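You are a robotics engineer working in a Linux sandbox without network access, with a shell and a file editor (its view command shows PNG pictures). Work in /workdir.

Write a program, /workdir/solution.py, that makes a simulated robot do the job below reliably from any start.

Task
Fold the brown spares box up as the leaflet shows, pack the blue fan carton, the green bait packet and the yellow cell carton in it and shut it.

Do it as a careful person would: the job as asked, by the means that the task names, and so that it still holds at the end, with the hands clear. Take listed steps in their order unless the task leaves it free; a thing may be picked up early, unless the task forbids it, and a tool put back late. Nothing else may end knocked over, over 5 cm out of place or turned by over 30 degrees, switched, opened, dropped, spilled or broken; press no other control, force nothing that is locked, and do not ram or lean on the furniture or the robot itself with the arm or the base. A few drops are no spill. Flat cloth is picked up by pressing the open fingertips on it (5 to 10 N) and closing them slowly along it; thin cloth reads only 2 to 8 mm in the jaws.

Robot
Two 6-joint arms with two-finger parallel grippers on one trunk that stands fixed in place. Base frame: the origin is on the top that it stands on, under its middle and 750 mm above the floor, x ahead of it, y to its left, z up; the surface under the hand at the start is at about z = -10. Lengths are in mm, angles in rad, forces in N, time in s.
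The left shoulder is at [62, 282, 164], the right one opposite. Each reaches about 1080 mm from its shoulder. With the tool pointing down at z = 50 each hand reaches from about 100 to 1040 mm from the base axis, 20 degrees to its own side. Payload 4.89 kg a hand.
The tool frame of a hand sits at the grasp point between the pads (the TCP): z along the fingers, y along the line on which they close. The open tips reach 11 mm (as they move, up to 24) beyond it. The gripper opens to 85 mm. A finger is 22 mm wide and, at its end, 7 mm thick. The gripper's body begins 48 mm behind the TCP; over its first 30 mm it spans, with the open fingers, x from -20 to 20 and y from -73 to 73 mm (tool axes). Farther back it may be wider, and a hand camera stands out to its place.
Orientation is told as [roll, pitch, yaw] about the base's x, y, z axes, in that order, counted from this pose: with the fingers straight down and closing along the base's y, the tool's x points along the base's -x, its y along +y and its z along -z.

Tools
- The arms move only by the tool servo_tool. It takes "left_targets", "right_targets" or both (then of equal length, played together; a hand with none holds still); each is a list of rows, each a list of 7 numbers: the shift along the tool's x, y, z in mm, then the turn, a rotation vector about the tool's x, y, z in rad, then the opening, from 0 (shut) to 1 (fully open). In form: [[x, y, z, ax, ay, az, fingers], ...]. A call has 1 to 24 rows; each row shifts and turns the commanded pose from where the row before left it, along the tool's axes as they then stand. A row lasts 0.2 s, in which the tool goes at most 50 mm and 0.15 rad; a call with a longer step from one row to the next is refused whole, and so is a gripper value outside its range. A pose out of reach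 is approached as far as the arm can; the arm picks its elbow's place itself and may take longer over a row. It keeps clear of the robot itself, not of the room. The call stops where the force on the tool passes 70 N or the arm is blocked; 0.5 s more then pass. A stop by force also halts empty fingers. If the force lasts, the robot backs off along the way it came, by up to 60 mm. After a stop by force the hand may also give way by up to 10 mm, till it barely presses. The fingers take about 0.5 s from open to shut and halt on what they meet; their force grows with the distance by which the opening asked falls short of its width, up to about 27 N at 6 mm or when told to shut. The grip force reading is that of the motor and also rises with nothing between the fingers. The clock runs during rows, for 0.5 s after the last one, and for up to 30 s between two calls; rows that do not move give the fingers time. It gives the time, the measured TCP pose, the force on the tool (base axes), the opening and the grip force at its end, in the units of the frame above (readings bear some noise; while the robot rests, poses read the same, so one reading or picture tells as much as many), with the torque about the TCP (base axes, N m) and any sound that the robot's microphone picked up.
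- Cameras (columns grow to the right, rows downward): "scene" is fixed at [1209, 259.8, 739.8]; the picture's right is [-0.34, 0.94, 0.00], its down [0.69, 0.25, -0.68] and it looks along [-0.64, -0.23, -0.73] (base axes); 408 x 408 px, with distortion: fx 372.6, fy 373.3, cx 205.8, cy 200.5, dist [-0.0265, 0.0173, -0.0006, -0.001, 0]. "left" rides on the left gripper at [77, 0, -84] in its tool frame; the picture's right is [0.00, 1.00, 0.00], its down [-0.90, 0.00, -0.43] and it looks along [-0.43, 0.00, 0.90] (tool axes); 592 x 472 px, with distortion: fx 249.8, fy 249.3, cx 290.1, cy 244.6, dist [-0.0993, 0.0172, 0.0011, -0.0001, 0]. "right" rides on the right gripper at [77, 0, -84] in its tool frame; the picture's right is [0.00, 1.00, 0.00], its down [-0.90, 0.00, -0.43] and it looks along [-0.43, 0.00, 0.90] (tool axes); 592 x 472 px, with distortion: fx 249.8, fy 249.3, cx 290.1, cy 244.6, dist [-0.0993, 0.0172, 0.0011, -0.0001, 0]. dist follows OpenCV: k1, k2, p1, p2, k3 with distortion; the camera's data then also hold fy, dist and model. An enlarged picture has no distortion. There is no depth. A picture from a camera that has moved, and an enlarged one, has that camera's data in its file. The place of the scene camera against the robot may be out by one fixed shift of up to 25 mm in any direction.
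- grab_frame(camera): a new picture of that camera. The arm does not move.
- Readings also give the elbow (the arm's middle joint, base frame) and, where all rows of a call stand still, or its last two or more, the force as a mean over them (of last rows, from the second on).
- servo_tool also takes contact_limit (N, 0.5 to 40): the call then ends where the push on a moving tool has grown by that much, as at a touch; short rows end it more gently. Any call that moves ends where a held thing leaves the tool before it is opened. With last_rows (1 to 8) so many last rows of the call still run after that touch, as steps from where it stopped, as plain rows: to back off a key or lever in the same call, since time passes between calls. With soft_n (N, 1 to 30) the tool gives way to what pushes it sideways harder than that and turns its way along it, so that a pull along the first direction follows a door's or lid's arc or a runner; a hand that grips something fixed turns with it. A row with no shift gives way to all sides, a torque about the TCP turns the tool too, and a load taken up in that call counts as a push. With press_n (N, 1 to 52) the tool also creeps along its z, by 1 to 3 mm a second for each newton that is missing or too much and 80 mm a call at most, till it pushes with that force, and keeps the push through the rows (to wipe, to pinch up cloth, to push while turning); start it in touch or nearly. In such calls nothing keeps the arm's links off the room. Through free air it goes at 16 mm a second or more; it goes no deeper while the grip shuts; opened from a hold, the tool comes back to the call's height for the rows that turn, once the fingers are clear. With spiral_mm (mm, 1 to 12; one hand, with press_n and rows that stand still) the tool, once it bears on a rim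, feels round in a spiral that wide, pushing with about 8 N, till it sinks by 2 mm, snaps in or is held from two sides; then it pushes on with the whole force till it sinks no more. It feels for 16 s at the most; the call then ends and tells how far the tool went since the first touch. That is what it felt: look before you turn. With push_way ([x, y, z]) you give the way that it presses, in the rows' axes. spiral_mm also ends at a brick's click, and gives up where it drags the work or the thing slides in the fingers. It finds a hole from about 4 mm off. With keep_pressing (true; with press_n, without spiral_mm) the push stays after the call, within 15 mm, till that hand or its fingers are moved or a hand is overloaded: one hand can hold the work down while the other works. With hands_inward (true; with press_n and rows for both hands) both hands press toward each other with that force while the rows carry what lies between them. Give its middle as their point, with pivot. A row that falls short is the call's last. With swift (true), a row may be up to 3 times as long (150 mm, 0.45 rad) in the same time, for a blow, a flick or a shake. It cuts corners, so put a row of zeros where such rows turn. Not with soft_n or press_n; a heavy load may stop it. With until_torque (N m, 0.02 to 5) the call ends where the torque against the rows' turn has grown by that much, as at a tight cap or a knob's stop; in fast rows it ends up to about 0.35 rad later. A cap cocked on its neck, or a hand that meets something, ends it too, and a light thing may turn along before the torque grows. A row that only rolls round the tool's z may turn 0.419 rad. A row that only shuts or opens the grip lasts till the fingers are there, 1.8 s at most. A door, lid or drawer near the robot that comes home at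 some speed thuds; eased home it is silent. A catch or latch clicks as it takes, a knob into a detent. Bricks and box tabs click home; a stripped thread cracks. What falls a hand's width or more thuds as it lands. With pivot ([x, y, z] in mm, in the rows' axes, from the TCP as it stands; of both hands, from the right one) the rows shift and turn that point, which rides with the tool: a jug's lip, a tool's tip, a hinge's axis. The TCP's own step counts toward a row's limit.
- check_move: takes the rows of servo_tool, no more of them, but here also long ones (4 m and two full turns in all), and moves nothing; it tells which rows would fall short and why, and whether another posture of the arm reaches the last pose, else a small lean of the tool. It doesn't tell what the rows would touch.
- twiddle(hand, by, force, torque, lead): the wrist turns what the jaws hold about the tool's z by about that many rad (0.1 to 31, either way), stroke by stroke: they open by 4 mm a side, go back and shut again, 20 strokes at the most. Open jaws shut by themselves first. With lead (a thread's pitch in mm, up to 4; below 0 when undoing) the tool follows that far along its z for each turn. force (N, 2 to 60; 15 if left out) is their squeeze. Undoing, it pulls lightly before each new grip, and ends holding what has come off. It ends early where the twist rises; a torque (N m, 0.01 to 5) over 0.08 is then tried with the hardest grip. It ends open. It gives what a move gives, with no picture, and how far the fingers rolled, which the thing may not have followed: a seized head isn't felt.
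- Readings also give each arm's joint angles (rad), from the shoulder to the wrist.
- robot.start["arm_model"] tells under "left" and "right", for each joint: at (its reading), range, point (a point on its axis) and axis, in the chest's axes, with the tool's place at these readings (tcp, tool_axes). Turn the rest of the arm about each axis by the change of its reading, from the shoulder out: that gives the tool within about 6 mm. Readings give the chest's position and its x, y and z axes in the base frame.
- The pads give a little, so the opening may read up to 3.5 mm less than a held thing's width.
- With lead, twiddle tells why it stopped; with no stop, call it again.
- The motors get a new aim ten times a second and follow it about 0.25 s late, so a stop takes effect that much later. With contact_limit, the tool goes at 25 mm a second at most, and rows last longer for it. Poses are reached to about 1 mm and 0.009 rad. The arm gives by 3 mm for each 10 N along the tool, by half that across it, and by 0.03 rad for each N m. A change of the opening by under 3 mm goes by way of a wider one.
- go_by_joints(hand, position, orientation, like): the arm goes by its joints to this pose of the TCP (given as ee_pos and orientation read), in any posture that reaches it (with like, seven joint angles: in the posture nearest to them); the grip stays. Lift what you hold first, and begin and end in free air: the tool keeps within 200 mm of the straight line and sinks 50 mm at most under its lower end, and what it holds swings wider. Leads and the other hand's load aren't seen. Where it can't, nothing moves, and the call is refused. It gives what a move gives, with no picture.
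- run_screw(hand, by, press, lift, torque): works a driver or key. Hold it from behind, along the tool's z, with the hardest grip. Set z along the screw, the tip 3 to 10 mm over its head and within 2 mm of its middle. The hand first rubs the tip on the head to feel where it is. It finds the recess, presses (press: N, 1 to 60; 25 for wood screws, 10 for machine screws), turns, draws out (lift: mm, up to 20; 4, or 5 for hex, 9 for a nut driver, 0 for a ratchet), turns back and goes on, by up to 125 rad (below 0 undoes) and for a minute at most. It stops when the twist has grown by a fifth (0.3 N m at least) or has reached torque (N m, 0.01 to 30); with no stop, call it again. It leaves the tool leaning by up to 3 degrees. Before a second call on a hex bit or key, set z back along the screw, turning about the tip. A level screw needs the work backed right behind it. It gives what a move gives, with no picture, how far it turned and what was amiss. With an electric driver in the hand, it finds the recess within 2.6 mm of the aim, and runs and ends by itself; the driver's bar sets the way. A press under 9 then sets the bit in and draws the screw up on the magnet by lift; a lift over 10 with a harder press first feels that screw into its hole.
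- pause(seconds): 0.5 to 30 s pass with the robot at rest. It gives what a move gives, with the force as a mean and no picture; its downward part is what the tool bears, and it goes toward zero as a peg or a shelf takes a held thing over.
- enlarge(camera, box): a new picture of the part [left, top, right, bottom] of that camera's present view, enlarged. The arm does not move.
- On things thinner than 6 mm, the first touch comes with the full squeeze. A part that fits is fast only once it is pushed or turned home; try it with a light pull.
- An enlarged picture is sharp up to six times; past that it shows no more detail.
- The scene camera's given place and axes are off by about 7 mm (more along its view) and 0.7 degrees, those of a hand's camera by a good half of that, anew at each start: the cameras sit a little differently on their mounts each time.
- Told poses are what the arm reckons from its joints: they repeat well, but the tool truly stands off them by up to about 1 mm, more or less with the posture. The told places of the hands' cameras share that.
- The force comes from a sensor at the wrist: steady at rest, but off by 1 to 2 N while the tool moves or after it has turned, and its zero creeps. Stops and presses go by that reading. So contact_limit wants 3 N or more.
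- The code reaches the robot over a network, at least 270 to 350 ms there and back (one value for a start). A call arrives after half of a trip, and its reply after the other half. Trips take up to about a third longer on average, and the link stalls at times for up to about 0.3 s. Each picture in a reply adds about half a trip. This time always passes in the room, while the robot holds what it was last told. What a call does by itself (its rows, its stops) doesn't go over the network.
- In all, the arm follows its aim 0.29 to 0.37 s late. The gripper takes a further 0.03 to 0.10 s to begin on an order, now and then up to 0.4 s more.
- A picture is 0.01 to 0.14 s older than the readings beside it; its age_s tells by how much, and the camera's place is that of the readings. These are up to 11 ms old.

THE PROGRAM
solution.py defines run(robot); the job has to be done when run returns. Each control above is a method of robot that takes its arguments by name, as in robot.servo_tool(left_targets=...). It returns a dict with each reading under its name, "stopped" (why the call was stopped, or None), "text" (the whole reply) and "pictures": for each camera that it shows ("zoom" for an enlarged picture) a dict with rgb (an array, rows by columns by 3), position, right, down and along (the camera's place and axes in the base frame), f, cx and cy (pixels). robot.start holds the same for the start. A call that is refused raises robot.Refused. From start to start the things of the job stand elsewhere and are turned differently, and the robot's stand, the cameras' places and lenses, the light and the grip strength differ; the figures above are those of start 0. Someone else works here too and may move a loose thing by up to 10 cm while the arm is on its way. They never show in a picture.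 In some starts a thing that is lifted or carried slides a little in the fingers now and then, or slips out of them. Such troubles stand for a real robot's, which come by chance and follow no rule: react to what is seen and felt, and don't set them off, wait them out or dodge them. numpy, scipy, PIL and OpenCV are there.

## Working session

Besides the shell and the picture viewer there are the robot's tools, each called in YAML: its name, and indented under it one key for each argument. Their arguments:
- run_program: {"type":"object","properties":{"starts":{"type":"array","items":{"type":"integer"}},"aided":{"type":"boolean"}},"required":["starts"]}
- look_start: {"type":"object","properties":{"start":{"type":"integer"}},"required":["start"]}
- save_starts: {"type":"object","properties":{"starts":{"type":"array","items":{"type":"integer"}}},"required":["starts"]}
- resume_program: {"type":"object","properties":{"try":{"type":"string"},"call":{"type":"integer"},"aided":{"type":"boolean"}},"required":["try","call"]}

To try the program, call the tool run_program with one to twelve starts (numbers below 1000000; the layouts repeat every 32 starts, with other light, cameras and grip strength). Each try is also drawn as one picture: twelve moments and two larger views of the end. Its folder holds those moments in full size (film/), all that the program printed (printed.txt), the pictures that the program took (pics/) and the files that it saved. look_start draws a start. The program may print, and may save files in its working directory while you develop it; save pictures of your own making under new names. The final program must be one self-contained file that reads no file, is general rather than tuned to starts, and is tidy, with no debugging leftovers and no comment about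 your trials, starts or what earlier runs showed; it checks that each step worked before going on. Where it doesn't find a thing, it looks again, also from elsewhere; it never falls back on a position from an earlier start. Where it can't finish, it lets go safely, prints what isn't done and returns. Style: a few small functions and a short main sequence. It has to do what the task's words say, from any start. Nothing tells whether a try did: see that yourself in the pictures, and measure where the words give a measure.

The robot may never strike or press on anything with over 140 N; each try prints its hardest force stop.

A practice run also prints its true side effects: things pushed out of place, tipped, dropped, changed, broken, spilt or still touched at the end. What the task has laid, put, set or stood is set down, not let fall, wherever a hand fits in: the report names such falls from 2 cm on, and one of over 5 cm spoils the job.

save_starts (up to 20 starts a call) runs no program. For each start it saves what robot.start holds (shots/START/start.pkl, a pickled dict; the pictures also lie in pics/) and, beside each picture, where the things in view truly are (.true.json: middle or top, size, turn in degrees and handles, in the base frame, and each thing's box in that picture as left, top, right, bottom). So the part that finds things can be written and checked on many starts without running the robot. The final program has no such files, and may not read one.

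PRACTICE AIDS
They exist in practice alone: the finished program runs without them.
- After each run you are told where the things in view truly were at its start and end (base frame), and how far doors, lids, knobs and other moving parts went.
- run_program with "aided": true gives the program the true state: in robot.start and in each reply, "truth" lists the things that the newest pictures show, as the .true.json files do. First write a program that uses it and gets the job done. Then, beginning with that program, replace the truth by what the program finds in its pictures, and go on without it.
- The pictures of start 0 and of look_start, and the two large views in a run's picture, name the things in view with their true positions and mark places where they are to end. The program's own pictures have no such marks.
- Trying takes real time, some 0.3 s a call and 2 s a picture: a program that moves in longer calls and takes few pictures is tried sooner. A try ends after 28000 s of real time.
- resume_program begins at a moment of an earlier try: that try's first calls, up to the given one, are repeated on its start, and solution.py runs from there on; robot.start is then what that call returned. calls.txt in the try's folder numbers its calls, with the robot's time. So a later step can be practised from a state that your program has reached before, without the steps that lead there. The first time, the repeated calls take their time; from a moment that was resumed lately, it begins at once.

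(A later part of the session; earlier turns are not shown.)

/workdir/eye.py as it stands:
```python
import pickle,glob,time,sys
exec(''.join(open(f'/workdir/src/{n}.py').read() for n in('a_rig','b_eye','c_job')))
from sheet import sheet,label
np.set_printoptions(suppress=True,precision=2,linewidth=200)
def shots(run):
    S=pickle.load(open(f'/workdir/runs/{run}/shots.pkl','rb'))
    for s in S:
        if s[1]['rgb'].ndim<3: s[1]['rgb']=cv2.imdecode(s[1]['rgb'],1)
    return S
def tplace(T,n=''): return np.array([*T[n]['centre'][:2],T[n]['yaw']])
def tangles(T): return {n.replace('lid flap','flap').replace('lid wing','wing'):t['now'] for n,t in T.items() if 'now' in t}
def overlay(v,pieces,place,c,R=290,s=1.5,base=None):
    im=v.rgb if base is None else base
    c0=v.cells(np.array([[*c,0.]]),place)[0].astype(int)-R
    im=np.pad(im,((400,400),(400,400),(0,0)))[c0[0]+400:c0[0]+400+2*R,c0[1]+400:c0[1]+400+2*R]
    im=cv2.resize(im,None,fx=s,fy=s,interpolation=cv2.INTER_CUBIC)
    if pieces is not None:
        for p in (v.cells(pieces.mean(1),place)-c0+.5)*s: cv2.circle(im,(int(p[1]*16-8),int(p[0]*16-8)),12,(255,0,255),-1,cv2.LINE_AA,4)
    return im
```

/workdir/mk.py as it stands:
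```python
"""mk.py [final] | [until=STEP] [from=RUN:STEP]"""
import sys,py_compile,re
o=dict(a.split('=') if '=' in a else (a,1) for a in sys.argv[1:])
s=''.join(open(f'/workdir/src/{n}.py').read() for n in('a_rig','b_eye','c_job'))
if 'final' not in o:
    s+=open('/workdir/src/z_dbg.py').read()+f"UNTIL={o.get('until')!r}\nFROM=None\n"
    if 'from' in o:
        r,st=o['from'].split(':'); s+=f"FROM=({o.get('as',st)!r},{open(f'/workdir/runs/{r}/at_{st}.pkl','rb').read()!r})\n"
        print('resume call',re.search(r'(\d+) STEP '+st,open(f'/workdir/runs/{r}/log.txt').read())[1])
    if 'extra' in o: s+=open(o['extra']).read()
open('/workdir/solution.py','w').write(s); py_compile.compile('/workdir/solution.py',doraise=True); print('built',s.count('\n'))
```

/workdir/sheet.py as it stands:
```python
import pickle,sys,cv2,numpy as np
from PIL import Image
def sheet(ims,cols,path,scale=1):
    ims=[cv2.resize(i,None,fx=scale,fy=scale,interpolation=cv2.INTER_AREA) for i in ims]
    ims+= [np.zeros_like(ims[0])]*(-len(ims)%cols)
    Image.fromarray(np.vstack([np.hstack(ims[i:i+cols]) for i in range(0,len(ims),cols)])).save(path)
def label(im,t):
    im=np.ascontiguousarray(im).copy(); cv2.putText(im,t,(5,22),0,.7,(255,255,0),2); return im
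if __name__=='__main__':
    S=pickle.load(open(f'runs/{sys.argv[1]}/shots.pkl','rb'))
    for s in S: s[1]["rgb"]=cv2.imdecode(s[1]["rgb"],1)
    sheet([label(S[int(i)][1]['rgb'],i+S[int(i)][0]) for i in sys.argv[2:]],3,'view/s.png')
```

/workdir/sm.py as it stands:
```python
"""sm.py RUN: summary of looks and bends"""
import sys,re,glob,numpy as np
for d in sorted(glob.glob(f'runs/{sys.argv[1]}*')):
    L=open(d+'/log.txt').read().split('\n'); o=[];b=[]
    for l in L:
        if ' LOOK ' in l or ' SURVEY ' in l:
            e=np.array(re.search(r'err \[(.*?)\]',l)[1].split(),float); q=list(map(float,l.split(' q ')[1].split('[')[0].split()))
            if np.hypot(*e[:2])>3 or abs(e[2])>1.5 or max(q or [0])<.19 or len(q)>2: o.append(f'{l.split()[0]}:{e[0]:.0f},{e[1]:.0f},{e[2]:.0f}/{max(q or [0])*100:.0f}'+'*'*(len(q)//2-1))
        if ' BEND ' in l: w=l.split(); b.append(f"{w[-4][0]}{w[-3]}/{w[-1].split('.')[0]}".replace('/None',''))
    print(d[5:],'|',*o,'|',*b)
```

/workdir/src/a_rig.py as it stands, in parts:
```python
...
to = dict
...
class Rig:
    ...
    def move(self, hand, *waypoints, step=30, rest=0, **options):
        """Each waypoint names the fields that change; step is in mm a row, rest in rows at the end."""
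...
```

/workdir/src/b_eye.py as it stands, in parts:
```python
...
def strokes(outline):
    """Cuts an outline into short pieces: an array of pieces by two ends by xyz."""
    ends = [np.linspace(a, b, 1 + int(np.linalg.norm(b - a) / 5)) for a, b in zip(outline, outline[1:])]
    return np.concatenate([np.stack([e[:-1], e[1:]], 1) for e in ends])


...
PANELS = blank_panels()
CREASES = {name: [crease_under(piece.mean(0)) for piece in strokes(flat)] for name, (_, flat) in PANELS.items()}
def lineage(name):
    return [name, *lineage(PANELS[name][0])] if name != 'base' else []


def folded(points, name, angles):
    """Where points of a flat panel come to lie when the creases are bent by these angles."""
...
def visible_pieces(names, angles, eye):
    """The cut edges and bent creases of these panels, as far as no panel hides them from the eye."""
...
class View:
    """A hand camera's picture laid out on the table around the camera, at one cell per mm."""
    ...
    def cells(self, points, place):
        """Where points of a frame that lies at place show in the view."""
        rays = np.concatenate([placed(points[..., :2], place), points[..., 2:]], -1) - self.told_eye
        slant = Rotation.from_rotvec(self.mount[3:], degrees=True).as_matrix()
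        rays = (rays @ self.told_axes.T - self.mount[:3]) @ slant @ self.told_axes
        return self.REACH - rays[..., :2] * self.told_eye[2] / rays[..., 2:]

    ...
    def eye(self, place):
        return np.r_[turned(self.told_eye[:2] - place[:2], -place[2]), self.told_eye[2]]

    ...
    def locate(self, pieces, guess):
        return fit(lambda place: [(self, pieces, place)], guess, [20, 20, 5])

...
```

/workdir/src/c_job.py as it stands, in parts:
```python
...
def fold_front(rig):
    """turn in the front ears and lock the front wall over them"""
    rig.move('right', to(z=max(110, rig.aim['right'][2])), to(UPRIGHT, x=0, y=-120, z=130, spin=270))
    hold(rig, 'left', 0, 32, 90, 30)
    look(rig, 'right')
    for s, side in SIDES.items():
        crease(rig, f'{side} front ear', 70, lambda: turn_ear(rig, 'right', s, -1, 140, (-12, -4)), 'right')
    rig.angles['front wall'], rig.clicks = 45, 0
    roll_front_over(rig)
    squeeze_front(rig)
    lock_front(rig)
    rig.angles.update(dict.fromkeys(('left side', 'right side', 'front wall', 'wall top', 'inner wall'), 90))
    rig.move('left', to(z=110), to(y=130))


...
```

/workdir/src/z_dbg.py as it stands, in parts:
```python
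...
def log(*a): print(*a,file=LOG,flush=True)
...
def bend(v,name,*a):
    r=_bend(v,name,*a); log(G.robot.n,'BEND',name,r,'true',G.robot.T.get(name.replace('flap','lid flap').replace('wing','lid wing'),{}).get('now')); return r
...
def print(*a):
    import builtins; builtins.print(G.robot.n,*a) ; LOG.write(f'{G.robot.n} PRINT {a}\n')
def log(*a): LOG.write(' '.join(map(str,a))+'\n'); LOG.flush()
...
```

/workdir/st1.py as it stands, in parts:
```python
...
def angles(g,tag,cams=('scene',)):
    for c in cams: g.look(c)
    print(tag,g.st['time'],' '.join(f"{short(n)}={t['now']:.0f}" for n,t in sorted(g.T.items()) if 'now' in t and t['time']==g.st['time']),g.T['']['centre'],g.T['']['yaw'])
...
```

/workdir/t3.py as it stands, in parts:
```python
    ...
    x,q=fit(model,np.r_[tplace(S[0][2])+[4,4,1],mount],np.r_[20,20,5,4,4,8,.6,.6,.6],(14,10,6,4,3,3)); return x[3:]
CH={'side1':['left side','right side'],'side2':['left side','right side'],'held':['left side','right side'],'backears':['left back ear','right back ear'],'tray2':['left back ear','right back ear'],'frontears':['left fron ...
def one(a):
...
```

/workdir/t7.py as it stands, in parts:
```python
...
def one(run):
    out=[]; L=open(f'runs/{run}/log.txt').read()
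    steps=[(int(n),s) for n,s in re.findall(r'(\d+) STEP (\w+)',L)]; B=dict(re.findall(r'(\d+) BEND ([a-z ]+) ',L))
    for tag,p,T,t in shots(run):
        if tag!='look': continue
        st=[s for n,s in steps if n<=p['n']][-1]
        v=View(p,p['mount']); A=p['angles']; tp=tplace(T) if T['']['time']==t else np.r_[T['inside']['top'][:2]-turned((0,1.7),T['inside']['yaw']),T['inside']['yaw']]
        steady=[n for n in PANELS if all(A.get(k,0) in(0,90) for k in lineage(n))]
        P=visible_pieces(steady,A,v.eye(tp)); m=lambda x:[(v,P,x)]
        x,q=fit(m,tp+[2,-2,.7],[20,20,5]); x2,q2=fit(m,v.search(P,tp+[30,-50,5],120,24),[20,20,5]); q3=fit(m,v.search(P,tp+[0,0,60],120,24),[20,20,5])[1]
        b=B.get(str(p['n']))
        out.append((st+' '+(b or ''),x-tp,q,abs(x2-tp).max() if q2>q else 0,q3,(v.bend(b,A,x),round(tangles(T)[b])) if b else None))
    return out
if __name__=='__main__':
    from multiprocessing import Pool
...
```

```bash
cd /workdir; mkdir -p old/v56; cp src/*.py old/v56/; python sm.py 056; grep -E "BEND|LOOK" runs/056_start8/log.txt | cut -c1-120; grep -h click runs/056*/log.txt | cut -c1-40 | tr '\n' ' '; for s in 6 7 0; do grep -A40 "STEP shut_lid" runs/056_start$s/log.txt | cut -c1-150; done
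```

```text
056_start0 | 47:-0,-1,-1/40 98:-0,0,-0/33* 142:-1,1,-0/33* 166:-0,1,-0/33* 199:-2,-0,-0/28* 297:-3,1,-1/28 | s89/89 s89/90 e61/61 e59/61 e79/78 e79/79 e91/91 e93/91 w97/97 w99/98 f55/54
056_start1 | 56:-0,2,-1/38 106:0,-1,0/29* 150:-1,-1,-0/30* 174:-1,3,-1/30* 207:0,-1,-0/28* | s89/88 s89/88 e61/61 e61/61 e79/78 e79/77 e93/92 e93/92 w99/96 w97/97 f55/54
056_start10 | 47:-2,1,-0/40 97:0,-1,-0/24* 141:0,-0,-1/27* 165:-1,2,-0/34* 198:-0,-0,-0/25* | s91/90 s87/88 e61/60 e57/60 e79/78 e79/78 e91/90 e93/93 w97/96 w99/97 f57/54
056_start14 | 48:-1,-0,-0/37 98:-1,-1,-1/31* 141:-1,-0,-1/32* 165:-1,0,-0/33* 198:-0,-1,-0/26* | s89/89 s87/87 e61/62 e61/61 e79/77 e79/78 e93/91 e93/92 w95/96 w99/97 f53/54
056_start2 | 56:-1,-0,-0/40 106:-0,-1,0/27* 152:-0,-1,0/29* 176:0,0,-0/34* 209:-2,-1,0/28* | s89/89 s87/88 e61/61 e61/60 e79/78 e79/77 e93/92 e91/91 w99/98 w97/97 f53/53
056_start31 | 47:1,-1,0/38 98:1,-2,-0/33* 143:0,-2,-1/34* 167:1,-0,0/35* 200:2,-1,-0/27* | s87/88 s89/90 e61/61 e59/60 e79/78 e81/78 e93/92 e93/91 w97/97 w99/97 f55/54
056_start4 | 48:-0,0,0/38 99:-0,-1,-0/28* 142:-1,-0,-0/32* 166:0,2,-0/34* 199:-1,-1,-0/27* | s89/89 s89/89 e61/61 e61/61 e79/78 e81/79 e93/92 e93/92 w97/97 w99/98 f55/55
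056_start5 | 46:-1,-2,0/38 96:-0,-2,-0/34* 140:-1,-2,-0/33* 164:-0,-0,-0/35* 197:2,-3,0/28* | s89/90 s89/88 e61/61 e61/62 e79/77 e81/79 e93/92 e93/93 w99/98 w97/98 f55/54
056_start6 | 58:-0,1,0/40 108:-1,-1,-0/34* 157:-0,1,-0/35* 181:0,3,-0/33* 214:2,-1,1/27* 239:2,2,-0/24 | s89/87 s89/88 e59/59 e59/60 e79/78 e81/79 e93/92 e93/92 w97/97 w101/98 f59/53
056_start7 | 56:1,-0,-0/42 106:0,0,-0/29* 155:1,-0,-1/33* 179:2,1,0/36* 212:3,-0,1/27* 217:3,-0,-1/27 | s89/89 s87/87 e61/59 e59/59 e79/78 e79/78 e93/92 e91/89 w97/98 w99/97 f55/53
056_start8 | 48:1,0,-0/39 110:2,0,0/25** | s113/86 s87/89 e1/59 e1/61 e1/61 e1/61 e1/61 e1/61
056_start9 | 47:2,-0,-0/31 98:0,-1,-0/29* 144:0,-1,-0/32* 168:2,1,0/29* 201:-0,-0,0/27* 301:-4,2,-1/28 | s87/88 s89/90 e61/61 e61/61 e81/79 e79/78 e93/93 e91/91 w99/97 w99/97 f53/54
21 LOOK 6 [819.9 116.1  29.6] err [ 0.9  1.1 -0.4] q 0.39 0.39
34 LOOK 10 [820.2 115.8  29.7] err [ 1.2  0.8 -0.3] q 0.3 0.3
44 BEND right side 113 true 86.8
48 LOOK 12 [817.7 114.3  29.9] err [ 0.7  0.3 -0.1] q 0.27 0.39 0.39
62 LOOK 13 [764.9 130.2 -19.9] err [0.9 0.2 0.1] q 0.38 0.38
68 LOOK 14 [765.2 130.2 -19.9] err [1.2 0.2 0.1] q 0.3 0.3
76 BEND left side 87 true 89.7
84 BEND right back ear 1 true 59.5
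92 BEND right back ear 1 true 61.1
100 BEND right back ear 1 true 61.1
110 LOOK 19 [764.6 127.1 -21.6] err [1.6 0.1 0.4] q 0.25 0.24 0.23 0.24 0.23 0.23
118 BEND right back ear 1 true 61.1
126 BEND right back ear 1 true 61.6
134 BEND right back ear 1 true 61.6
  ! 136 ['heard: click, click']   ! 143 ['heard: click, click']   ! 134 ['heard: click, click']   ! 134 ['heard: click, click']   ! 145 ['heard: click, click']   ! 136 ['heard: click, click']   ! 135 ['heard: click, click']   ! 133 ['heard: click, click']   ! 150 ['heard: click, click']   ! 148 ['heard: click, click']   ! 137 ['heard: click, click'] 292 STEP shut_lid 899 1289
293 shut_lid l(-0.8 275.9 55.5) g85 F3
294 hover r(479.8 -99.7 340.4) g83 F1
295 shut_lid r(-1.0 -64.3 53.9) g0 F2
296 shut_lid r(-0.2 -65.5 46.6) g0 F16
298 shut_lid l(-0.6 33.8 56.4) g85 F2 bw=91 l=54
300 shut_lid r(-1.0 -66.1 50.7) g0 F2
301 shut_lid r(-1.0 -94.1 80.8) g0 F2 box=(728,129,-20,0) gre=(765,147,2,70,0) yel=(757,99,3,70,0)
302 shut_lid r(-0.6 -60.6 48.2) g0 F8 lf=97
303 shut_lid l(-0.1 31.0 48.1) g85 F4 l=64 lf=108
304 shut_lid l(-0.1 28.5 43.1) g85 F4 l=71 lf=111
305 shut_lid l(-0.3 26.6 40.3) g85 F6 bw=88 l=79 lf=108
306 shut_lid l(-0.1 26.5 39.7) g85 F8 rbe=89 bw=86 lbe=89 l=83 lf=106
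307 shut_lid l(0.2 25.3 40.8) g85 F15
308 shut_lid r(0.1 -55.4 47.8) g0 F21 l=90 lf=90 box=(733,137,-20,0) blu=(696,134,2,69,0) gre=(769,156,1,70,0) yel=(761,108,3,71,0)
310 shut_lid l(-1.1 34.4 39.6) g85 F6 iw=92 llw=96 box=(733,141,-19,0) blu=(697,138,2,70,0) gre=(769,160,2,71,0) yel=(762,112,3,72,0)
311 shut_lid l(-0.6 92.1 181.9) g85 F3
312 shut_lid r(-1.0 -50.7 55.8) g0 F2 box=(734,143,-19,0) blu=(697,140,2,70,0) gre=(770,162,2,71,0) yel=(762,114,3,71,0)
315 hover r(685.1 16.7 180.4) g85 F2
316 LOOK 43 [733.3 143.3 -19.7] err [-0.7  0.3 -0.7] q 0.27 0.34
316 SPOT blu None
316 SPOT gre None
316 SPOT yel None
316 PRINT ('The box is folded, packed and shut.',)
END 1435 {'rs': 90, 'rfe': 89, 'rbe': 89, 'iw': 92, 'lfe': 89, 'wt': 87, 'fw': 90, 'rlw': 97, 'bw': 86, 'ls': 89, 'box': (734, 143, -19, 0), 'blu': (6
287 STEP shut_lid 881 1331
288 shut_lid l(-0.5 276.0 54.6) g85 F3
289 hover r(480.4 -99.8 340.4) g85 F1
290 shut_lid r(0.5 -63.9 53.6) g0 F3
291 shut_lid r(0.6 -65.0 46.2) g0 F19
293 shut_lid l(-0.0 33.5 55.1) g85 F4 bw=91 l=55
295 shut_lid r(-0.1 -65.9 50.4) g0 F2
296 shut_lid r(-0.5 -94.1 80.4) g0 F2 box=(728,129,-20,0) blu=(691,128,2,160,0) yel=(758,101,3,70,0)
297 shut_lid r(0.1 -60.7 47.8) g0 F11 bw=89 l=57 lf=95
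298 shut_lid l(-0.0 31.5 46.4) g85 F6 l=65 lf=106
299 shut_lid l(-0.1 29.1 41.4) g85 F6 l=73 lf=109
300 shut_lid l(-0.2 27.2 39.0) g85 F6 l=80 lf=106
301 shut_lid l(0.0 26.8 37.6) g85 F9 rbe=89 bw=86 l=85 lf=103
302 shut_lid l(0.1 25.0 38.4) g85 F14
303 shut_lid r(-0.4 -50.6 42.9) g0 F4 iw=93 bw=88 l=96 lf=83 box=(726,124,-20,0) blu=(689,123,2,160,0) gre=(764,142,2,71,0) yel=(756,95,3,70,0)
305 shut_lid l(-0.5 33.1 39.1) g85 F3
306 shut_lid l(-0.4 91.9 179.4) g85 F3
307 shut_lid r(-0.4 -50.7 55.8) g0 F3
310 hover r(686.2 15.1 180.6) g85 F5
311 LOOK 41 [725.6 124.1 -21.2] err [-0.4  0.1 -1.2] q 0.24 0.3
311 SPOT blu None
311 SPOT gre None
311 SPOT yel None
311 PRINT ('The box is folded, packed and shut.',)
END 1497 {'lfe': 90, 'iw': 93, 'wt': 86, 'fw': 90, 'ls': 90, 'rs': 89, 'rbe': 89, 'rfe': 90, 'rlw': 98, 'lbe': 90, 'bw': 88, 'box': (726, 124, -20, 0)
273 STEP shut_lid 822 1245
274 shut_lid l(-0.1 275.7 53.8) g85 F4
275 hover r(479.8 -99.9 339.8) g85 F1
276 shut_lid r(0.5 -64.9 52.5) g0 F2
277 shut_lid r(0.8 -65.3 45.0) g0 F18
279 shut_lid l(0.5 33.0 54.3) g85 F4 l=56 bw=91 gre=(769,146,2,-110,0) yel=(761,96,3,-109,0)
281 shut_lid r(0.5 -67.0 49.9) g0 F2
282 shut_lid r(0.3 -94.4 79.7) g0 F2
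283 shut_lid r(0.5 -61.6 47.8) g0 F11 lf=92 yel=(760,94,3,-110,0)
284 shut_lid l(0.7 31.6 46.3) g85 F6 lf=103 l=66
285 shut_lid l(0.6 28.7 40.8) g85 F5 l=74
286 shut_lid l(0.7 26.9 38.5) g85 F6 lf=98 l=81 bw=88
287 shut_lid l(0.6 26.2 36.3) g85 F7 rbe=89 lf=91 l=86 lbe=89
288 shut_lid l(0.8 25.4 35.0) g85 F9 l=88
289 shut_lid r(0.2 -51.0 48.7) g0 F13 lf=86 l=92 wt=87 box=(732,123,-19,0) blu=(694,121,2,-21,0) gre=(767,141,2,-109,0) yel=(759,91,3,-109,0)
291 shut_lid l(0.6 33.6 39.4) g85 F2
292 shut_lid l(-0.6 92.2 179.6) g85 F3
293 shut_lid r(0.4 -51.5 55.4) g0 F3
296 hover r(691.6 10.4 179.5) g85 F3
297 LOOK 40 [728.8 124.2 -19.9] err [-3.2  1.2 -0.9] q 0.21 0.28
297 SPOT blu None
297 SPOT gre None
297 SPOT yel None
297 PRINT ('The box is folded, packed and shut.',)
END 1385 {'rs': 90, 'rfe': 90, 'rbe': 89, 'lf': 86, 'rlw': 98, 'llw': 98, 'l': 92, 'fw': 90, 'bw': 88, 'wt': 87, 'iw': 94, 'box': (732, 123, -19, 0), 
```

```bash
cd /workdir && cat > t9.py <<'E'
from eye import *
ims=[]
for tag,p,T,t in shots('056_start8'):
    if p['n'] not in(44,84): continue
    v=View(p,p['mount']); A=tangles(T); x=tplace(T)
    P=np.concatenate([folded(strokes(PANELS['right side'][1]),'right side',{'right side':a}) for a in(87,113)])
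    ims.append(label(overlay(v,P[::2],x,(0,0),R=150,s=2.2),str(p['n'])))
sheet(ims,2,'view/s.png')
E
python t9.py
```

```text
(no output)
```

View /workdir/view/s.png

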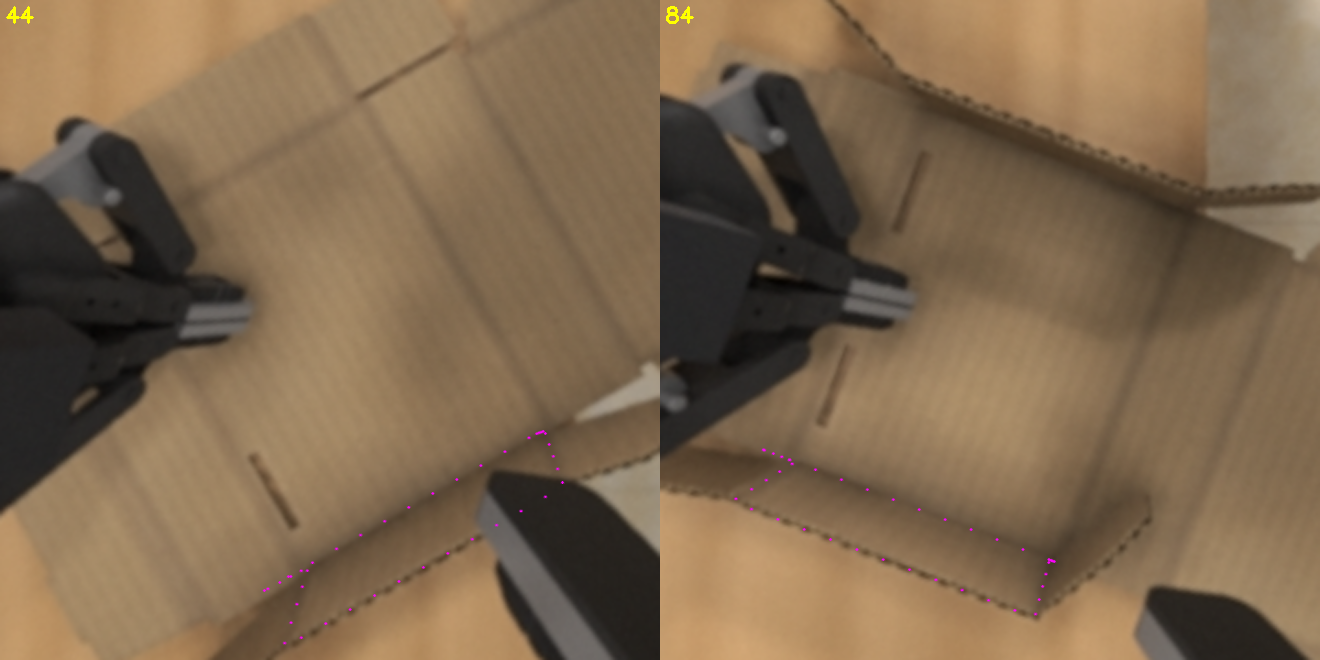

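```bash
cd /workdir && cat > t8.py <<'E'
"""offline crease readings: clarity at the true angle against the best elsewhere"""
from eye import *
R=np.arange(-41,111,2)
def one(run):
    out=[]; L=open(f'runs/{run}/log.txt').read(); B=dict(re.findall(r'(\d+) BEND ([a-z ]+) ',L))
    for tag,p,T,t in shots(run):
        b=B.get(str(p['n']))
        if not b or b=='lid': continue
        v=View(p,p['mount']); A=dict(p['angles']); TA=tangles(T)
        for k in A:
            if 'side' in k and 60<A[k]!=90: A[k]=89
        x=p['place'] if b=='flap' else v.locate(visible_pieces([n for n in PANELS if all(A.get(k,0) in(0,90) for k in lineage(n))],A,v.eye(p['place'])),p['place'])[0]
        g=np.log(v.rgb[...,1]+10.); grain=gaussian_filter(abs(gaussian_filter(g,.8)-gaussian_filter(g,2)),2)
        for n in {b,b.replace('right','left'),b.replace('left','right')}|({'flap'} if b=='left wing' else set()):
            c=[]
            for a in R:
                P=folded(strokes(PANELS[n][1]),n,{**A,n:a}).mean(1)[[not c for c in CREASES[n]]]; P=P[P[:,2]>20]
                e=map_coordinates(grain,v.cells(P,x).T,order=1) if len(P)>3 else np.zeros(1)
                c.append(np.percentile(e,[25,35,45]))
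            out.append((run,n,TA[n],np.array(c).T*1000))
    return out
if __name__=='__main__':
    from multiprocessing import Pool
    O=sum(Pool(2).map(one,[d[5:] for a in sys.argv[1:] for d in glob.glob(f'runs/{a}*')]),[])
    for m in range(3):
      print('measure',m)
      for b in ('side','back ear','front ear','wing','flap'):
        o=[k for k in O if b in k[1]]; up=[k for k in o if k[2]>30]
        good=np.array([k[3][m][abs(R-k[2])<8].max() for k in up]); other=np.array([k[3][m][abs(R-k[2])>14].max() for k in up])
        print(' ',b,'good',np.sort(good)[:3].round(),'ratio',np.sort(good/other)[:3].round(1),'flat',np.sort([k[3][m].max() for k in o if abs(k[2])<5])[::-1][:24:3].round())
E
python t8.py 051 056
```

```text
measure 0
  side good [23. 27. 32.] ratio [1.6 1.7 1.7] flat [34. 10. 10.  9.  8.  8.  7.]
  back ear good [24. 24. 25.] ratio [1.9 2.1 2.1] flat []
  front ear good [37. 37. 38.] ratio [1.  1.1 1.2] flat []
  wing good [29. 29. 30.] ratio [5.5 5.6 6.1] flat [11. 10.  9.  9.  9.  8.]
  flap good [37. 38. 42.] ratio [3.  3.3 3.4] flat [20. 18. 13. 11.  9.  8.]
measure 1
  side good [28. 30. 33.] ratio [1.4 1.6 1.7] flat [46. 12. 11. 11. 10.  9.  8.]
  back ear good [28. 28. 28.] ratio [1.5 1.8 1.9] flat []
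  front ear good [40. 40. 40.] ratio [1.  1.  1.1] flat []
  wing good [30. 31. 32.] ratio [5.2 5.5 6.1] flat [11. 10. 10. 10.  9.  9.]
  flap good [38. 40. 43.] ratio [2.9 3.3 3.4] flat [28. 24. 16. 13. 11.  8.]
measure 2
  side good [31. 32. 34.] ratio [1.4 1.5 1.6] flat [56. 19. 14. 12. 12. 10.  8.]
  back ear good [30. 30. 30.] ratio [0.9 0.9 1. ] flat []
  front ear good [41. 42. 43.] ratio [0.8 1.  1.1] flat []
  wing good [32. 33. 33.] ratio [4.9 5.3 5.7] flat [16. 11. 10. 10. 10.  9.]
  flap good [39. 41. 44.] ratio [2.9 3.2 3.2] flat [33. 25. 18. 15. 13.  9.]
```

```bash
cd /workdir && cat > rp.py <<'E'
def rep(path,*pairs):
    path='/workdir/src/'+path+'.py'; s=open(path).read()
    for a,b in zip(pairs[::2],pairs[1::2]):
        assert s.count(a)==1,(a,s.count(a)); s=s.replace(a,b)
    open(path,'w').write(s)
E
python - <<'E'
from rp import rep
rep('b_eye',"""            cells = self.cells(points[points[:, 2] > 20], place)
""","""            cells = self.cells(points[cut & (points[:, 2] > 20)], place)
""","order=1), 25)","order=1), 30)","""        green = np.log(self.rgb[..., 1] + 10.0)
""","""        cut, green = np.equal(CREASES[name], None), np.log(self.rgb[..., 1] + 10.0)
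""","range(-41, 131, 2)","range(-41, 111, 2)")
rep('c_job',"rig.angles[name] = view.bend(name, rig.angles, rig.place)","rig.angles[name] = min(view.bend(name, rig.angles, rig.place), least + 11)",
"back ear', 45, lambda","back ear', 48, lambda",
"(16, 31), (16, 27), (16, 24))","(16, 31), (16, 29))",
"rig.move('right', to(z=56), to(y=-52), to(z=42), step=4)","rig.move('right', to(z=50), to(y=-66, z=60), to(z=82), to(y=-53.5), to(z=42), step=4)")
E
python mk.py
```

```text
built 888
```

run_program:
  starts: [8,15,16,20,22,23,24,25,26,27,28,29]
  aided: true

```text
start 8: the program ran to its end; ended at 964 s after 301 calls; force stops 0; side effects: none; picture: runs/057_start8/film.png
truly, at the start (base frame, mm): brown spares box middle [839.0, -50.0, -8.0], turned 29.0 degrees; blue fan carton middle [384.0, 54.0, 11.0], turned -89.0 degrees; brown spares box inside top [838.0, -49.0, -7.0], turned 29.0 degrees; green bait packet middle [468.0, 60.0, 11.0], turned -86.0 degrees; yellow cell carton middle [553.0, 66.0, 12.0], turned -82.0 degrees; narrow parts board middle [468.0, 60.0, -4.0], turned -86.0 degrees; brown spares box lid flap middle [722.0, 157.0, -8.0], turned to 0.0 degrees (shut 90.0, open 0.0); brown spares box left lid wing middle [676.0, 49.0, -8.0], turned to 0.0 degrees (shut 90.0, open 0.0); box leaflet middle [781.0, -366.0, 123.0], turned -162.0 degrees; brown spares box left side middle [748.0, -101.0, -8.0], turned to -0.0 degrees (shut 90.0, open 0.0); brown spares box left back ear middle [707.0, -28.0, -8.0], turned to 0.0 degrees (shut 90.0, open 0.0); brown spares box lid middle [759.0, 92.0, -8.0], turned to -0.0 degrees (shut 90.0, open 0.0); brown spares box left front ear middle [790.0, -177.0, -8.0], turned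 to -0.0 degrees (shut 90.0, open 0.0)
truly, at the end (base frame, mm): brown spares box middle [729.0, 125.0, -8.0], turned -20.0 degrees; blue fan carton middle [691.0, 124.0, 2.0], turned -110.0 degrees; brown spares box inside top [730.0, 127.0, -7.0], turned -20.0 degrees; green bait packet middle [765.0, 143.0, 2.0], turned -110.0 degrees; yellow cell carton middle [757.0, 95.0, 3.0], turned -110.0 degrees; brown spares box wall top middle [709.0, 70.0, 37.0], turned to 87.0 degrees (shut 90.0, open 0.0); brown spares box back wall middle [751.0, 184.0, 14.0], turned to 87.2 degrees (shut 90.0, open 0.0); brown spares box lid middle [732.0, 132.0, 37.0], turned to 92.5 degrees (shut 90.0, open 0.0); brown spares box lid flap middle [712.0, 77.0, 19.0], turned to 85.6 degrees (shut 90.0, open 0.0); brown spares box front wall middle [708.0, 67.0, 14.0], turned to 89.4 degrees (shut 90.0, open 0.0); brown spares box inner wall middle [710.0, 73.0, 15.0], turned to 93.6 degrees (shut 90.0, open 0.0); brown spares box left back ear middle [697.0, 199.0, 14.0], turned to 89.4 degrees (shut 90.0, open 0.0); brown spares box right back ear middle [802.0, 161.0, 14.0], turned to 89.3 degrees (shut 90.0, open 0.0); brown spares box left lid wing middle [660.0, 155.0, 20.0], turned to 96.2 degrees (shut 90.0, open 0.0); brown spares box right lid wing middle [801.0, 103.0, 20.0], turned to 97.3 degrees (shut 90.0, open 0.0); brown spares box left side middle [653.0, 153.0, 14.0], turned to 89.8 degrees (shut 90.0, open 0.0)
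truly, parts that move: brown spares box lid flap turns from 90 (shut) to 0 (open) degrees: 0 at the start, 0 to 111 on the way, 85.6 at the end; brown spares box left lid wing turns from 90 (shut) to 0 (open) degrees: 0 at the start, 0 to 163.5 on the way, 96.2 at the end; brown spares box left side turns from 90 (shut) to 0 (open) degrees: -0 at the start, -0 to 151.8 on the way, 89.8 at the end; brown spares box left back ear turns from 90 (shut) to 0 (open) degrees: 0 at the start, -49.1 to 154.6 on the way, 89.4 at the end; brown spares box lid turns from 90 (shut) to 0 (open) degrees: -0 at the start, -0.6 to 92.5 on the way, 92.5 at the end; brown spares box left front ear turns from 90 (shut) to 0 (open) degrees: -0 at the start, -49.2 to 137.1 on the way, 89.6 at the end; brown spares box back wall turns from 90 (shut) to 0 (open) degrees: -0 at the start, -0.2 to 90.6 on the way, 87.2 at the end; brown spares box right lid wing turns from 90 (shut) to 0 (open) degrees: 0 at the start, 0 to 164.7 on the way, 97.3 at the end
301 The box is folded, packed and shut.

start 15: the program ran to its end; ended at 953 s after 302 calls; force stops 0; side effects: none; picture: runs/057_start15/film.png
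truly, at the start (base frame, mm): brown spares box middle [780.0, 47.0, -8.0], turned 121.0 degrees; blue fan carton middle [337.0, -105.0, 11.0], turned -112.0 degrees; brown spares box inside top [778.0, 46.0, -7.0], turned 121.0 degrees; green bait packet middle [418.0, -132.0, 11.0], turned -109.0 degrees; yellow cell carton middle [499.0, -159.0, 12.0], turned -105.0 degrees; brown spares box right lid wing middle [589.0, 40.0, -8.0], turned to 0.0 degrees (shut 90.0, open 0.0); brown spares box right back ear middle [654.0, 92.0, -8.0], turned to 0.0 degrees (shut 90.0, open 0.0); box leaflet middle [701.0, -366.0, 123.0], turned 173.0 degrees; brown spares box right side middle [725.0, 136.0, -8.0], turned to -0.0 degrees (shut 90.0, open 0.0); brown spares box lid middle [640.0, -38.0, -8.0], turned to -0.0 degrees (shut 90.0, open 0.0); brown spares box back wall middle [708.0, 3.0, -8.0], turned to -0.0 degrees (shut 90.0, open 0.0); brown spares box lid flap middle [577.0, -77.0, -8.0], turned to 0.0 degrees (shut 90.0, open 0.0); narrow parts board middle [418.0, -132.0, -4.0], turned -109.0 degrees; brown spares box right front ear middle [799.0, 181.0, -8.0], turned to -0.0 degrees (shut 90.0, open 0.0); brown spares box left lid wing middle [687.0, -119.0, -8.0], turned to 0.0 degrees (shut 90.0, open 0.0); brown spares box left back ear middle [762.0, -85.0, -8.0], turned to 0.0 degrees (shut 90.0, open 0.0)
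truly, at the end (base frame, mm): brown spares box middle [726.0, 126.0, -8.0], turned -19.0 degrees; blue fan carton middle [689.0, 123.0, 2.0], turned -109.0 degrees; brown spares box inside top [726.0, 128.0, -7.0], turned -19.0 degrees; green bait packet middle [760.0, 145.0, 2.0], turned -109.0 degrees; yellow cell carton middle [753.0, 96.0, 3.0], turned -110.0 degrees; brown spares box wall top middle [706.0, 71.0, 37.0], turned to 84.4 degrees (shut 90.0, open 0.0); brown spares box back wall middle [746.0, 185.0, 14.0], turned to 87.2 degrees (shut 90.0, open 0.0); brown spares box lid middle [728.0, 133.0, 37.0], turned to 92.3 degrees (shut 90.0, open 0.0); brown spares box lid flap middle [709.0, 78.0, 19.0], turned to 85.7 degrees (shut 90.0, open 0.0); brown spares box front wall middle [705.0, 68.0, 14.0], turned to 89.5 degrees (shut 90.0, open 0.0); brown spares box left back ear middle [692.0, 200.0, 14.0], turned to 89.4 degrees (shut 90.0, open 0.0); brown spares box inner wall middle [707.0, 74.0, 15.0], turned to 96.1 degrees (shut 90.0, open 0.0); brown spares box right back ear middle [798.0, 162.0, 14.0], turned to 89.4 degrees (shut 90.0, open 0.0); brown spares box left lid wing middle [656.0, 155.0, 21.0], turned to 97.0 degrees (shut 90.0, open 0.0); brown spares box right lid wing middle [798.0, 105.0, 21.0], turned to 97.6 degrees (shut 90.0, open 0.0); brown spares box left side middle [649.0, 153.0, 14.0], turned to 89.8 degrees (shut 90.0, open 0.0)
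truly, parts that move: brown spares box right lid wing turns from 90 (shut) to 0 (open) degrees: 0 at the start, 0 to 165 on the way, 97.6 at the end; brown spares box right back ear turns from 90 (shut) to 0 (open) degrees: 0 at the start, -38.4 to 156.3 on the way, 89.4 at the end; brown spares box right side turns from 90 (shut) to 0 (open) degrees: -0 at the start, -0 to 149 on the way, 89.7 at the end; brown spares box lid turns from 90 (shut) to 0 (open) degrees: -0 at the start, -0.5 to 92.4 on the way, 92.3 at the end; brown spares box back wall turns from 90 (shut) to 0 (open) degrees: -0 at the start, -0.3 to 90.6 on the way, 87.2 at the end; brown spares box lid flap turns from 90 (shut) to 0 (open) degrees: 0 at the start, -0.1 to 104.6 on the way, 85.7 at the end; brown spares box right front ear turns from 90 (shut) to 0 (open) degrees: -0 at the start, -38.5 to 134.8 on the way, 89.6 at the end; brown spares box left lid wing turns from 90 (shut) to 0 (open) degrees: 0 at the start, 0 to 164 on the way, 97 at the end
302 The box is folded, packed and shut.

start 16: the program ran to its end; ended at 938 s after 298 calls; force stops 0; side effects: none; picture: runs/057_start16/film.png
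truly, at the start (base frame, mm): brown spares box middle [631.0, -118.0, -8.0], turned -84.0 degrees; blue fan carton middle [278.0, -32.0, 11.0], turned -76.0 degrees; brown spares box inside top [633.0, -118.0, -7.0], turned -84.0 degrees; green bait packet middle [359.0, -7.0, 11.0], turned -73.0 degrees; yellow cell carton middle [440.0, 18.0, 12.0], turned -69.0 degrees; box leaflet middle [740.0, -359.0, 123.0], turned -169.0 degrees; brown spares box right front ear middle [556.0, -231.0, -8.0], turned to -0.0 degrees (shut 90.0, open 0.0); brown spares box right side middle [643.0, -222.0, -8.0], turned to -0.0 degrees (shut 90.0, open 0.0); brown spares box left side middle [620.0, -15.0, -8.0], turned to -0.0 degrees (shut 90.0, open 0.0); brown spares box left back ear middle [703.0, -6.0, -8.0], turned to 0.0 degrees (shut 90.0, open 0.0); brown spares box left front ear middle [534.0, -24.0, -8.0], turned to -0.0 degrees (shut 90.0, open 0.0); brown spares box front wall middle [548.0, -127.0, -8.0], turned to -0.0 degrees (shut 90.0, open 0.0); brown spares box right back ear middle [726.0, -212.0, -8.0], turned to 0.0 degrees (shut 90.0, open 0.0); brown spares box wall top middle [522.0, -130.0, -8.0], turned to -0.0 degrees (shut 90.0, open 0.0); brown spares box inner wall middle [497.0, -133.0, -8.0], turned to 0.0 degrees (shut 90.0, open 0.0); brown spares box left lid wing middle [786.0, -7.0, -8.0], turned to 0.0 degrees (shut 90.0, open 0.0)
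truly, at the end (base frame, mm): brown spares box middle [726.0, 124.0, -8.0], turned -20.0 degrees; blue fan carton middle [690.0, 124.0, 2.0], turned -110.0 degrees; brown spares box inside top [727.0, 126.0, -7.0], turned -20.0 degrees; green bait packet middle [762.0, 142.0, 2.0], turned -110.0 degrees; yellow cell carton middle [754.0, 95.0, 3.0], turned -109.0 degrees; brown spares box wall top middle [706.0, 70.0, 37.0], turned to 87.8 degrees (shut 90.0, open 0.0); brown spares box back wall middle [748.0, 183.0, 14.0], turned to 87.2 degrees (shut 90.0, open 0.0); brown spares box lid middle [729.0, 131.0, 37.0], turned to 92.5 degrees (shut 90.0, open 0.0); brown spares box lid flap middle [709.0, 77.0, 19.0], turned to 86.3 degrees (shut 90.0, open 0.0); brown spares box front wall middle [705.0, 66.0, 14.0], turned to 89.4 degrees (shut 90.0, open 0.0); brown spares box inner wall middle [707.0, 73.0, 15.0], turned to 92.0 degrees (shut 90.0, open 0.0); brown spares box left back ear middle [694.0, 199.0, 14.0], turned to 89.4 degrees (shut 90.0, open 0.0); brown spares box right back ear middle [799.0, 160.0, 14.0], turned to 89.4 degrees (shut 90.0, open 0.0); brown spares box left lid wing middle [657.0, 154.0, 20.0], turned to 96.0 degrees (shut 90.0, open 0.0); brown spares box right lid wing middle [798.0, 103.0, 20.0], turned to 96.8 degrees (shut 90.0, open 0.0); brown spares box left side middle [650.0, 152.0, 14.0], turned to 90.0 degrees (shut 90.0, open 0.0)
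truly, parts that move: brown spares box right front ear turns from 90 (shut) to 0 (open) degrees: -0 at the start, -29.1 to 137.4 on the way, 89.6 at the end; brown spares box right side turns from 90 (shut) to 0 (open) degrees: -0 at the start, -0 to 146.9 on the way, 89.7 at the end; brown spares box left side turns from 90 (shut) to 0 (open) degrees: -0 at the start, -0 to 152 on the way, 90 at the end; brown spares box left back ear turns from 90 (shut) to 0 (open) degrees: 0 at the start, -50 to 158.5 on the way, 89.4 at the end; brown spares box left front ear turns from 90 (shut) to 0 (open) degrees: -0 at the start, -50.1 to 136.5 on the way, 89.6 at the end; brown spares box front wall turns from 90 (shut) to 0 (open) degrees: -0 at the start, -0.1 to 90.6 on the way, 89.4 at the end; brown spares box right back ear turns from 90 (shut) to 0 (open) degrees: 0 at the start, -29.1 to 155.2 on the way, 89.4 at the end; brown spares box wall top turns from 90 (shut) to 0 (open) degrees: -0 at the start, -0 to 98.5 on the way, 87.8 at the end
298 The box is folded, packed and shut.

start 20: the program ran to its end; ended at 957 s after 295 calls; force stops 0; side effects: none; picture: runs/057_start20/film.png
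truly, at the start (base frame, mm): brown spares box middle [850.0, 48.0, -8.0], turned 134.0 degrees; blue fan carton middle [441.0, 65.0, 11.0], turned 111.0 degrees; brown spares box inside top [849.0, 46.0, -7.0], turned 134.0 degrees; green bait packet middle [363.0, 30.0, 11.0], turned 115.0 degrees; yellow cell carton middle [286.0, -5.0, 12.0], turned 118.0 degrees; brown spares box right side middle [778.0, 123.0, -8.0], turned to -0.0 degrees (shut 90.0, open 0.0); brown spares box right front ear middle [840.0, 183.0, -8.0], turned to -0.0 degrees (shut 90.0, open 0.0); brown spares box right back ear middle [718.0, 65.0, -8.0], turned to 0.0 degrees (shut 90.0, open 0.0); box leaflet middle [688.0, -312.0, 123.0], turned 175.0 degrees; brown spares box lid flap middle [678.0, -117.0, -8.0], turned to 0.0 degrees (shut 90.0, open 0.0); brown spares box right lid wing middle [665.0, 0.0, -8.0], turned to 0.0 degrees (shut 90.0, open 0.0); brown spares box lid middle [732.0, -66.0, -8.0], turned to -0.0 degrees (shut 90.0, open 0.0); brown spares box front wall middle [911.0, 106.0, -8.0], turned to -0.0 degrees (shut 90.0, open 0.0); brown spares box back wall middle [789.0, -11.0, -8.0], turned to -0.0 degrees (shut 90.0, open 0.0); brown spares box wall top middle [929.0, 124.0, -8.0], turned to -0.0 degrees (shut 90.0, open 0.0); brown spares box inner wall middle [948.0, 141.0, -8.0], turned to 0.0 degrees (shut 90.0, open 0.0)
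truly, at the end (base frame, mm): brown spares box middle [726.0, 127.0, -8.0], turned -20.0 degrees; blue fan carton middle [688.0, 126.0, 2.0], turned 69.0 degrees; brown spares box inside top [727.0, 129.0, -7.0], turned -20.0 degrees; green bait packet middle [761.0, 144.0, 2.0], turned 70.0 degrees; yellow cell carton middle [754.0, 96.0, 3.0], turned 70.0 degrees; brown spares box wall top middle [706.0, 72.0, 37.0], turned to 86.0 degrees (shut 90.0, open 0.0); brown spares box back wall middle [747.0, 186.0, 14.0], turned to 87.2 degrees (shut 90.0, open 0.0); brown spares box lid middle [728.0, 134.0, 37.0], turned to 92.2 degrees (shut 90.0, open 0.0); brown spares box lid flap middle [709.0, 80.0, 20.0], turned to 86.7 degrees (shut 90.0, open 0.0); brown spares box front wall middle [705.0, 69.0, 14.0], turned to 89.4 degrees (shut 90.0, open 0.0); brown spares box right back ear middle [799.0, 163.0, 14.0], turned to 89.4 degrees (shut 90.0, open 0.0); brown spares box inner wall middle [707.0, 75.0, 15.0], turned to 93.5 degrees (shut 90.0, open 0.0); brown spares box left back ear middle [693.0, 201.0, 14.0], turned to 89.4 degrees (shut 90.0, open 0.0); brown spares box right lid wing middle [798.0, 105.0, 21.0], turned to 96.9 degrees (shut 90.0, open 0.0); brown spares box left lid wing middle [657.0, 157.0, 21.0], turned to 96.8 degrees (shut 90.0, open 0.0); brown spares box right side middle [803.0, 99.0, 14.0], turned to 89.6 degrees (shut 90.0, open 0.0)
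truly, parts that move: brown spares box right side turns from 90 (shut) to 0 (open) degrees: -0 at the start, -0 to 149.1 on the way, 89.6 at the end; brown spares box right front ear turns from 90 (shut) to 0 (open) degrees: -0 at the start, -38.8 to 135.1 on the way, 89.6 at the end; brown spares box right back ear turns from 90 (shut) to 0 (open) degrees: 0 at the start, -38.7 to 158.8 on the way, 89.4 at the end; brown spares box lid flap turns from 90 (shut) to 0 (open) degrees: 0 at the start, 0 to 105.8 on the way, 86.7 at the end; brown spares box right lid wing turns from 90 (shut) to 0 (open) degrees: 0 at the start, 0 to 163.9 on the way, 96.9 at the end; brown spares box lid turns from 90 (shut) to 0 (open) degrees: -0 at the start, -0.5 to 92.4 on the way, 92.2 at the end; brown spares box front wall turns from 90 (shut) to 0 (open) degrees: -0 at the start, -0.1 to 90.5 on the way, 89.4 at the end; brown spares box back wall turns from 90 (shut) to 0 (open) degrees: -0 at the start, -0.2 to 90.6 on the way, 87.2 at the end
295 The box is folded, packed and shut.

start 22: the program ran to its end; ended at 899 s after 295 calls; force stops 0; side effects: none; picture: runs/057_start22/film.png
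truly, at the start (base frame, mm): brown spares box middle [738.0, 60.0, -8.0], turned -76.0 degrees; blue fan carton middle [457.0, -56.0, 11.0], turned 8.0 degrees; brown spares box inside top [739.0, 61.0, -7.0], turned -76.0 degrees; green bait packet middle [439.0, 27.0, 11.0], turned 12.0 degrees; yellow cell carton middle [422.0, 111.0, 12.0], turned 15.0 degrees; brown spares box right front ear middle [679.0, -62.0, -8.0], turned to -0.0 degrees (shut 90.0, open 0.0); brown spares box inner wall middle [606.0, 27.0, -8.0], turned to 0.0 degrees (shut 90.0, open 0.0); narrow parts board middle [439.0, 27.0, -4.0], turned 12.0 degrees; brown spares box left front ear middle [628.0, 140.0, -8.0], turned to -0.0 degrees (shut 90.0, open 0.0); brown spares box wall top middle [631.0, 33.0, -8.0], turned to -0.0 degrees (shut 90.0, open 0.0); brown spares box front wall middle [656.0, 40.0, -8.0], turned to -0.0 degrees (shut 90.0, open 0.0); brown spares box left side middle [712.0, 161.0, -8.0], turned to -0.0 degrees (shut 90.0, open 0.0); brown spares box right side middle [763.0, -41.0, -8.0], turned to -0.0 degrees (shut 90.0, open 0.0); box leaflet middle [817.0, -343.0, 123.0], turned 178.0 degrees; brown spares box left back ear middle [793.0, 182.0, -8.0], turned to 0.0 degrees (shut 90.0, open 0.0); brown spares box right back ear middle [844.0, -20.0, -8.0], turned to 0.0 degrees (shut 90.0, open 0.0)
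truly, at the end (base frame, mm): brown spares box middle [728.0, 126.0, -8.0], turned -20.0 degrees; blue fan carton middle [690.0, 122.0, 2.0], turned -20.0 degrees; brown spares box inside top [728.0, 127.0, -7.0], turned -20.0 degrees; green bait packet middle [763.0, 145.0, 2.0], turned -110.0 degrees; yellow cell carton middle [755.0, 97.0, 3.0], turned -109.0 degrees; brown spares box wall top middle [708.0, 71.0, 37.0], turned to 86.3 degrees (shut 90.0, open 0.0); brown spares box back wall middle [749.0, 184.0, 14.0], turned to 87.2 degrees (shut 90.0, open 0.0); brown spares box lid middle [730.0, 132.0, 37.0], turned to 92.4 degrees (shut 90.0, open 0.0); brown spares box lid flap middle [710.0, 78.0, 19.0], turned to 86.7 degrees (shut 90.0, open 0.0); brown spares box front wall middle [707.0, 67.0, 14.0], turned to 89.4 degrees (shut 90.0, open 0.0); brown spares box inner wall middle [709.0, 74.0, 15.0], turned to 93.2 degrees (shut 90.0, open 0.0); brown spares box left back ear middle [695.0, 200.0, 14.0], turned to 89.4 degrees (shut 90.0, open 0.0); brown spares box right back ear middle [801.0, 161.0, 14.0], turned to 89.4 degrees (shut 90.0, open 0.0); brown spares box left lid wing middle [659.0, 156.0, 21.0], turned to 96.3 degrees (shut 90.0, open 0.0); brown spares box right lid wing middle [800.0, 104.0, 21.0], turned to 95.6 degrees (shut 90.0, open 0.0); brown spares box left side middle [651.0, 154.0, 14.0], turned to 89.8 degrees (shut 90.0, open 0.0)
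truly, parts that move: brown spares box right front ear turns from 90 (shut) to 0 (open) degrees: -0 at the start, -38.5 to 135.7 on the way, 89.6 at the end; brown spares box inner wall turns from 90 (shut) to 0 (open) degrees: 0 at the start, -1.1 to 108.7 on the way, 93.2 at the end; brown spares box left front ear turns from 90 (shut) to 0 (open) degrees: -0 at the start, -47.9 to 137.1 on the way, 89.6 at the end; brown spares box wall top turns from 90 (shut) to 0 (open) degrees: -0 at the start, -0 to 98.5 on the way, 86.3 at the end; brown spares box front wall turns from 90 (shut) to 0 (open) degrees: -0 at the start, -0.1 to 90.5 on the way, 89.4 at the end; brown spares box left side turns from 90 (shut) to 0 (open) degrees: -0 at the start, -0 to 151.4 on the way, 89.8 at the end; brown spares box right side turns from 90 (shut) to 0 (open) degrees: -0 at the start, -0 to 149 on the way, 89.7 at the end; brown spares box left back ear turns from 90 (shut) to 0 (open) degrees: 0 at the start, -47.9 to 155.8 on the way, 89.4 at the end
295 The box is folded, packed and shut.

start 23: the program ran to its end; ended at 92 s after 38 calls; force stops 0; side effects: none; picture: runs/057_start23/film.png
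truly, at the start (base frame, mm): brown spares box middle [801.0, 47.0, -8.0], turned 61.0 degrees; blue fan carton middle [451.0, -34.0, 11.0], turned 155.0 degrees; brown spares box inside top [799.0, 48.0, -7.0], turned 61.0 degrees; green bait packet middle [420.0, -114.0, 11.0], turned 159.0 degrees; yellow cell carton middle [390.0, -193.0, 12.0], turned 162.0 degrees; brown spares box right lid wing middle [700.0, 208.0, -8.0], turned to 0.0 degrees (shut 90.0, open 0.0); brown spares box lid flap middle [592.0, 161.0, -8.0], turned to 0.0 degrees (shut 90.0, open 0.0); narrow parts board middle [420.0, -114.0, -4.0], turned 159.0 degrees; brown spares box lid middle [657.0, 125.0, -8.0], turned to -0.0 degrees (shut 90.0, open 0.0); brown spares box right back ear middle [777.0, 178.0, -8.0], turned to 0.0 degrees (shut 90.0, open 0.0); box leaflet middle [779.0, -310.0, 123.0], turned 179.0 degrees; brown spares box back wall middle [727.0, 87.0, -8.0], turned to -0.0 degrees (shut 90.0, open 0.0); brown spares box left lid wing middle [610.0, 44.0, -8.0], turned to 0.0 degrees (shut 90.0, open 0.0); brown spares box right side middle [851.0, 138.0, -8.0], turned to 0.0 degrees (shut 90.0, open 0.0); brown spares box left back ear middle [678.0, -4.0, -8.0], turned to 0.0 degrees (shut 90.0, open 0.0); brown spares box left side middle [751.0, -45.0, -8.0], turned to -0.0 degrees (shut 90.0, open 0.0)
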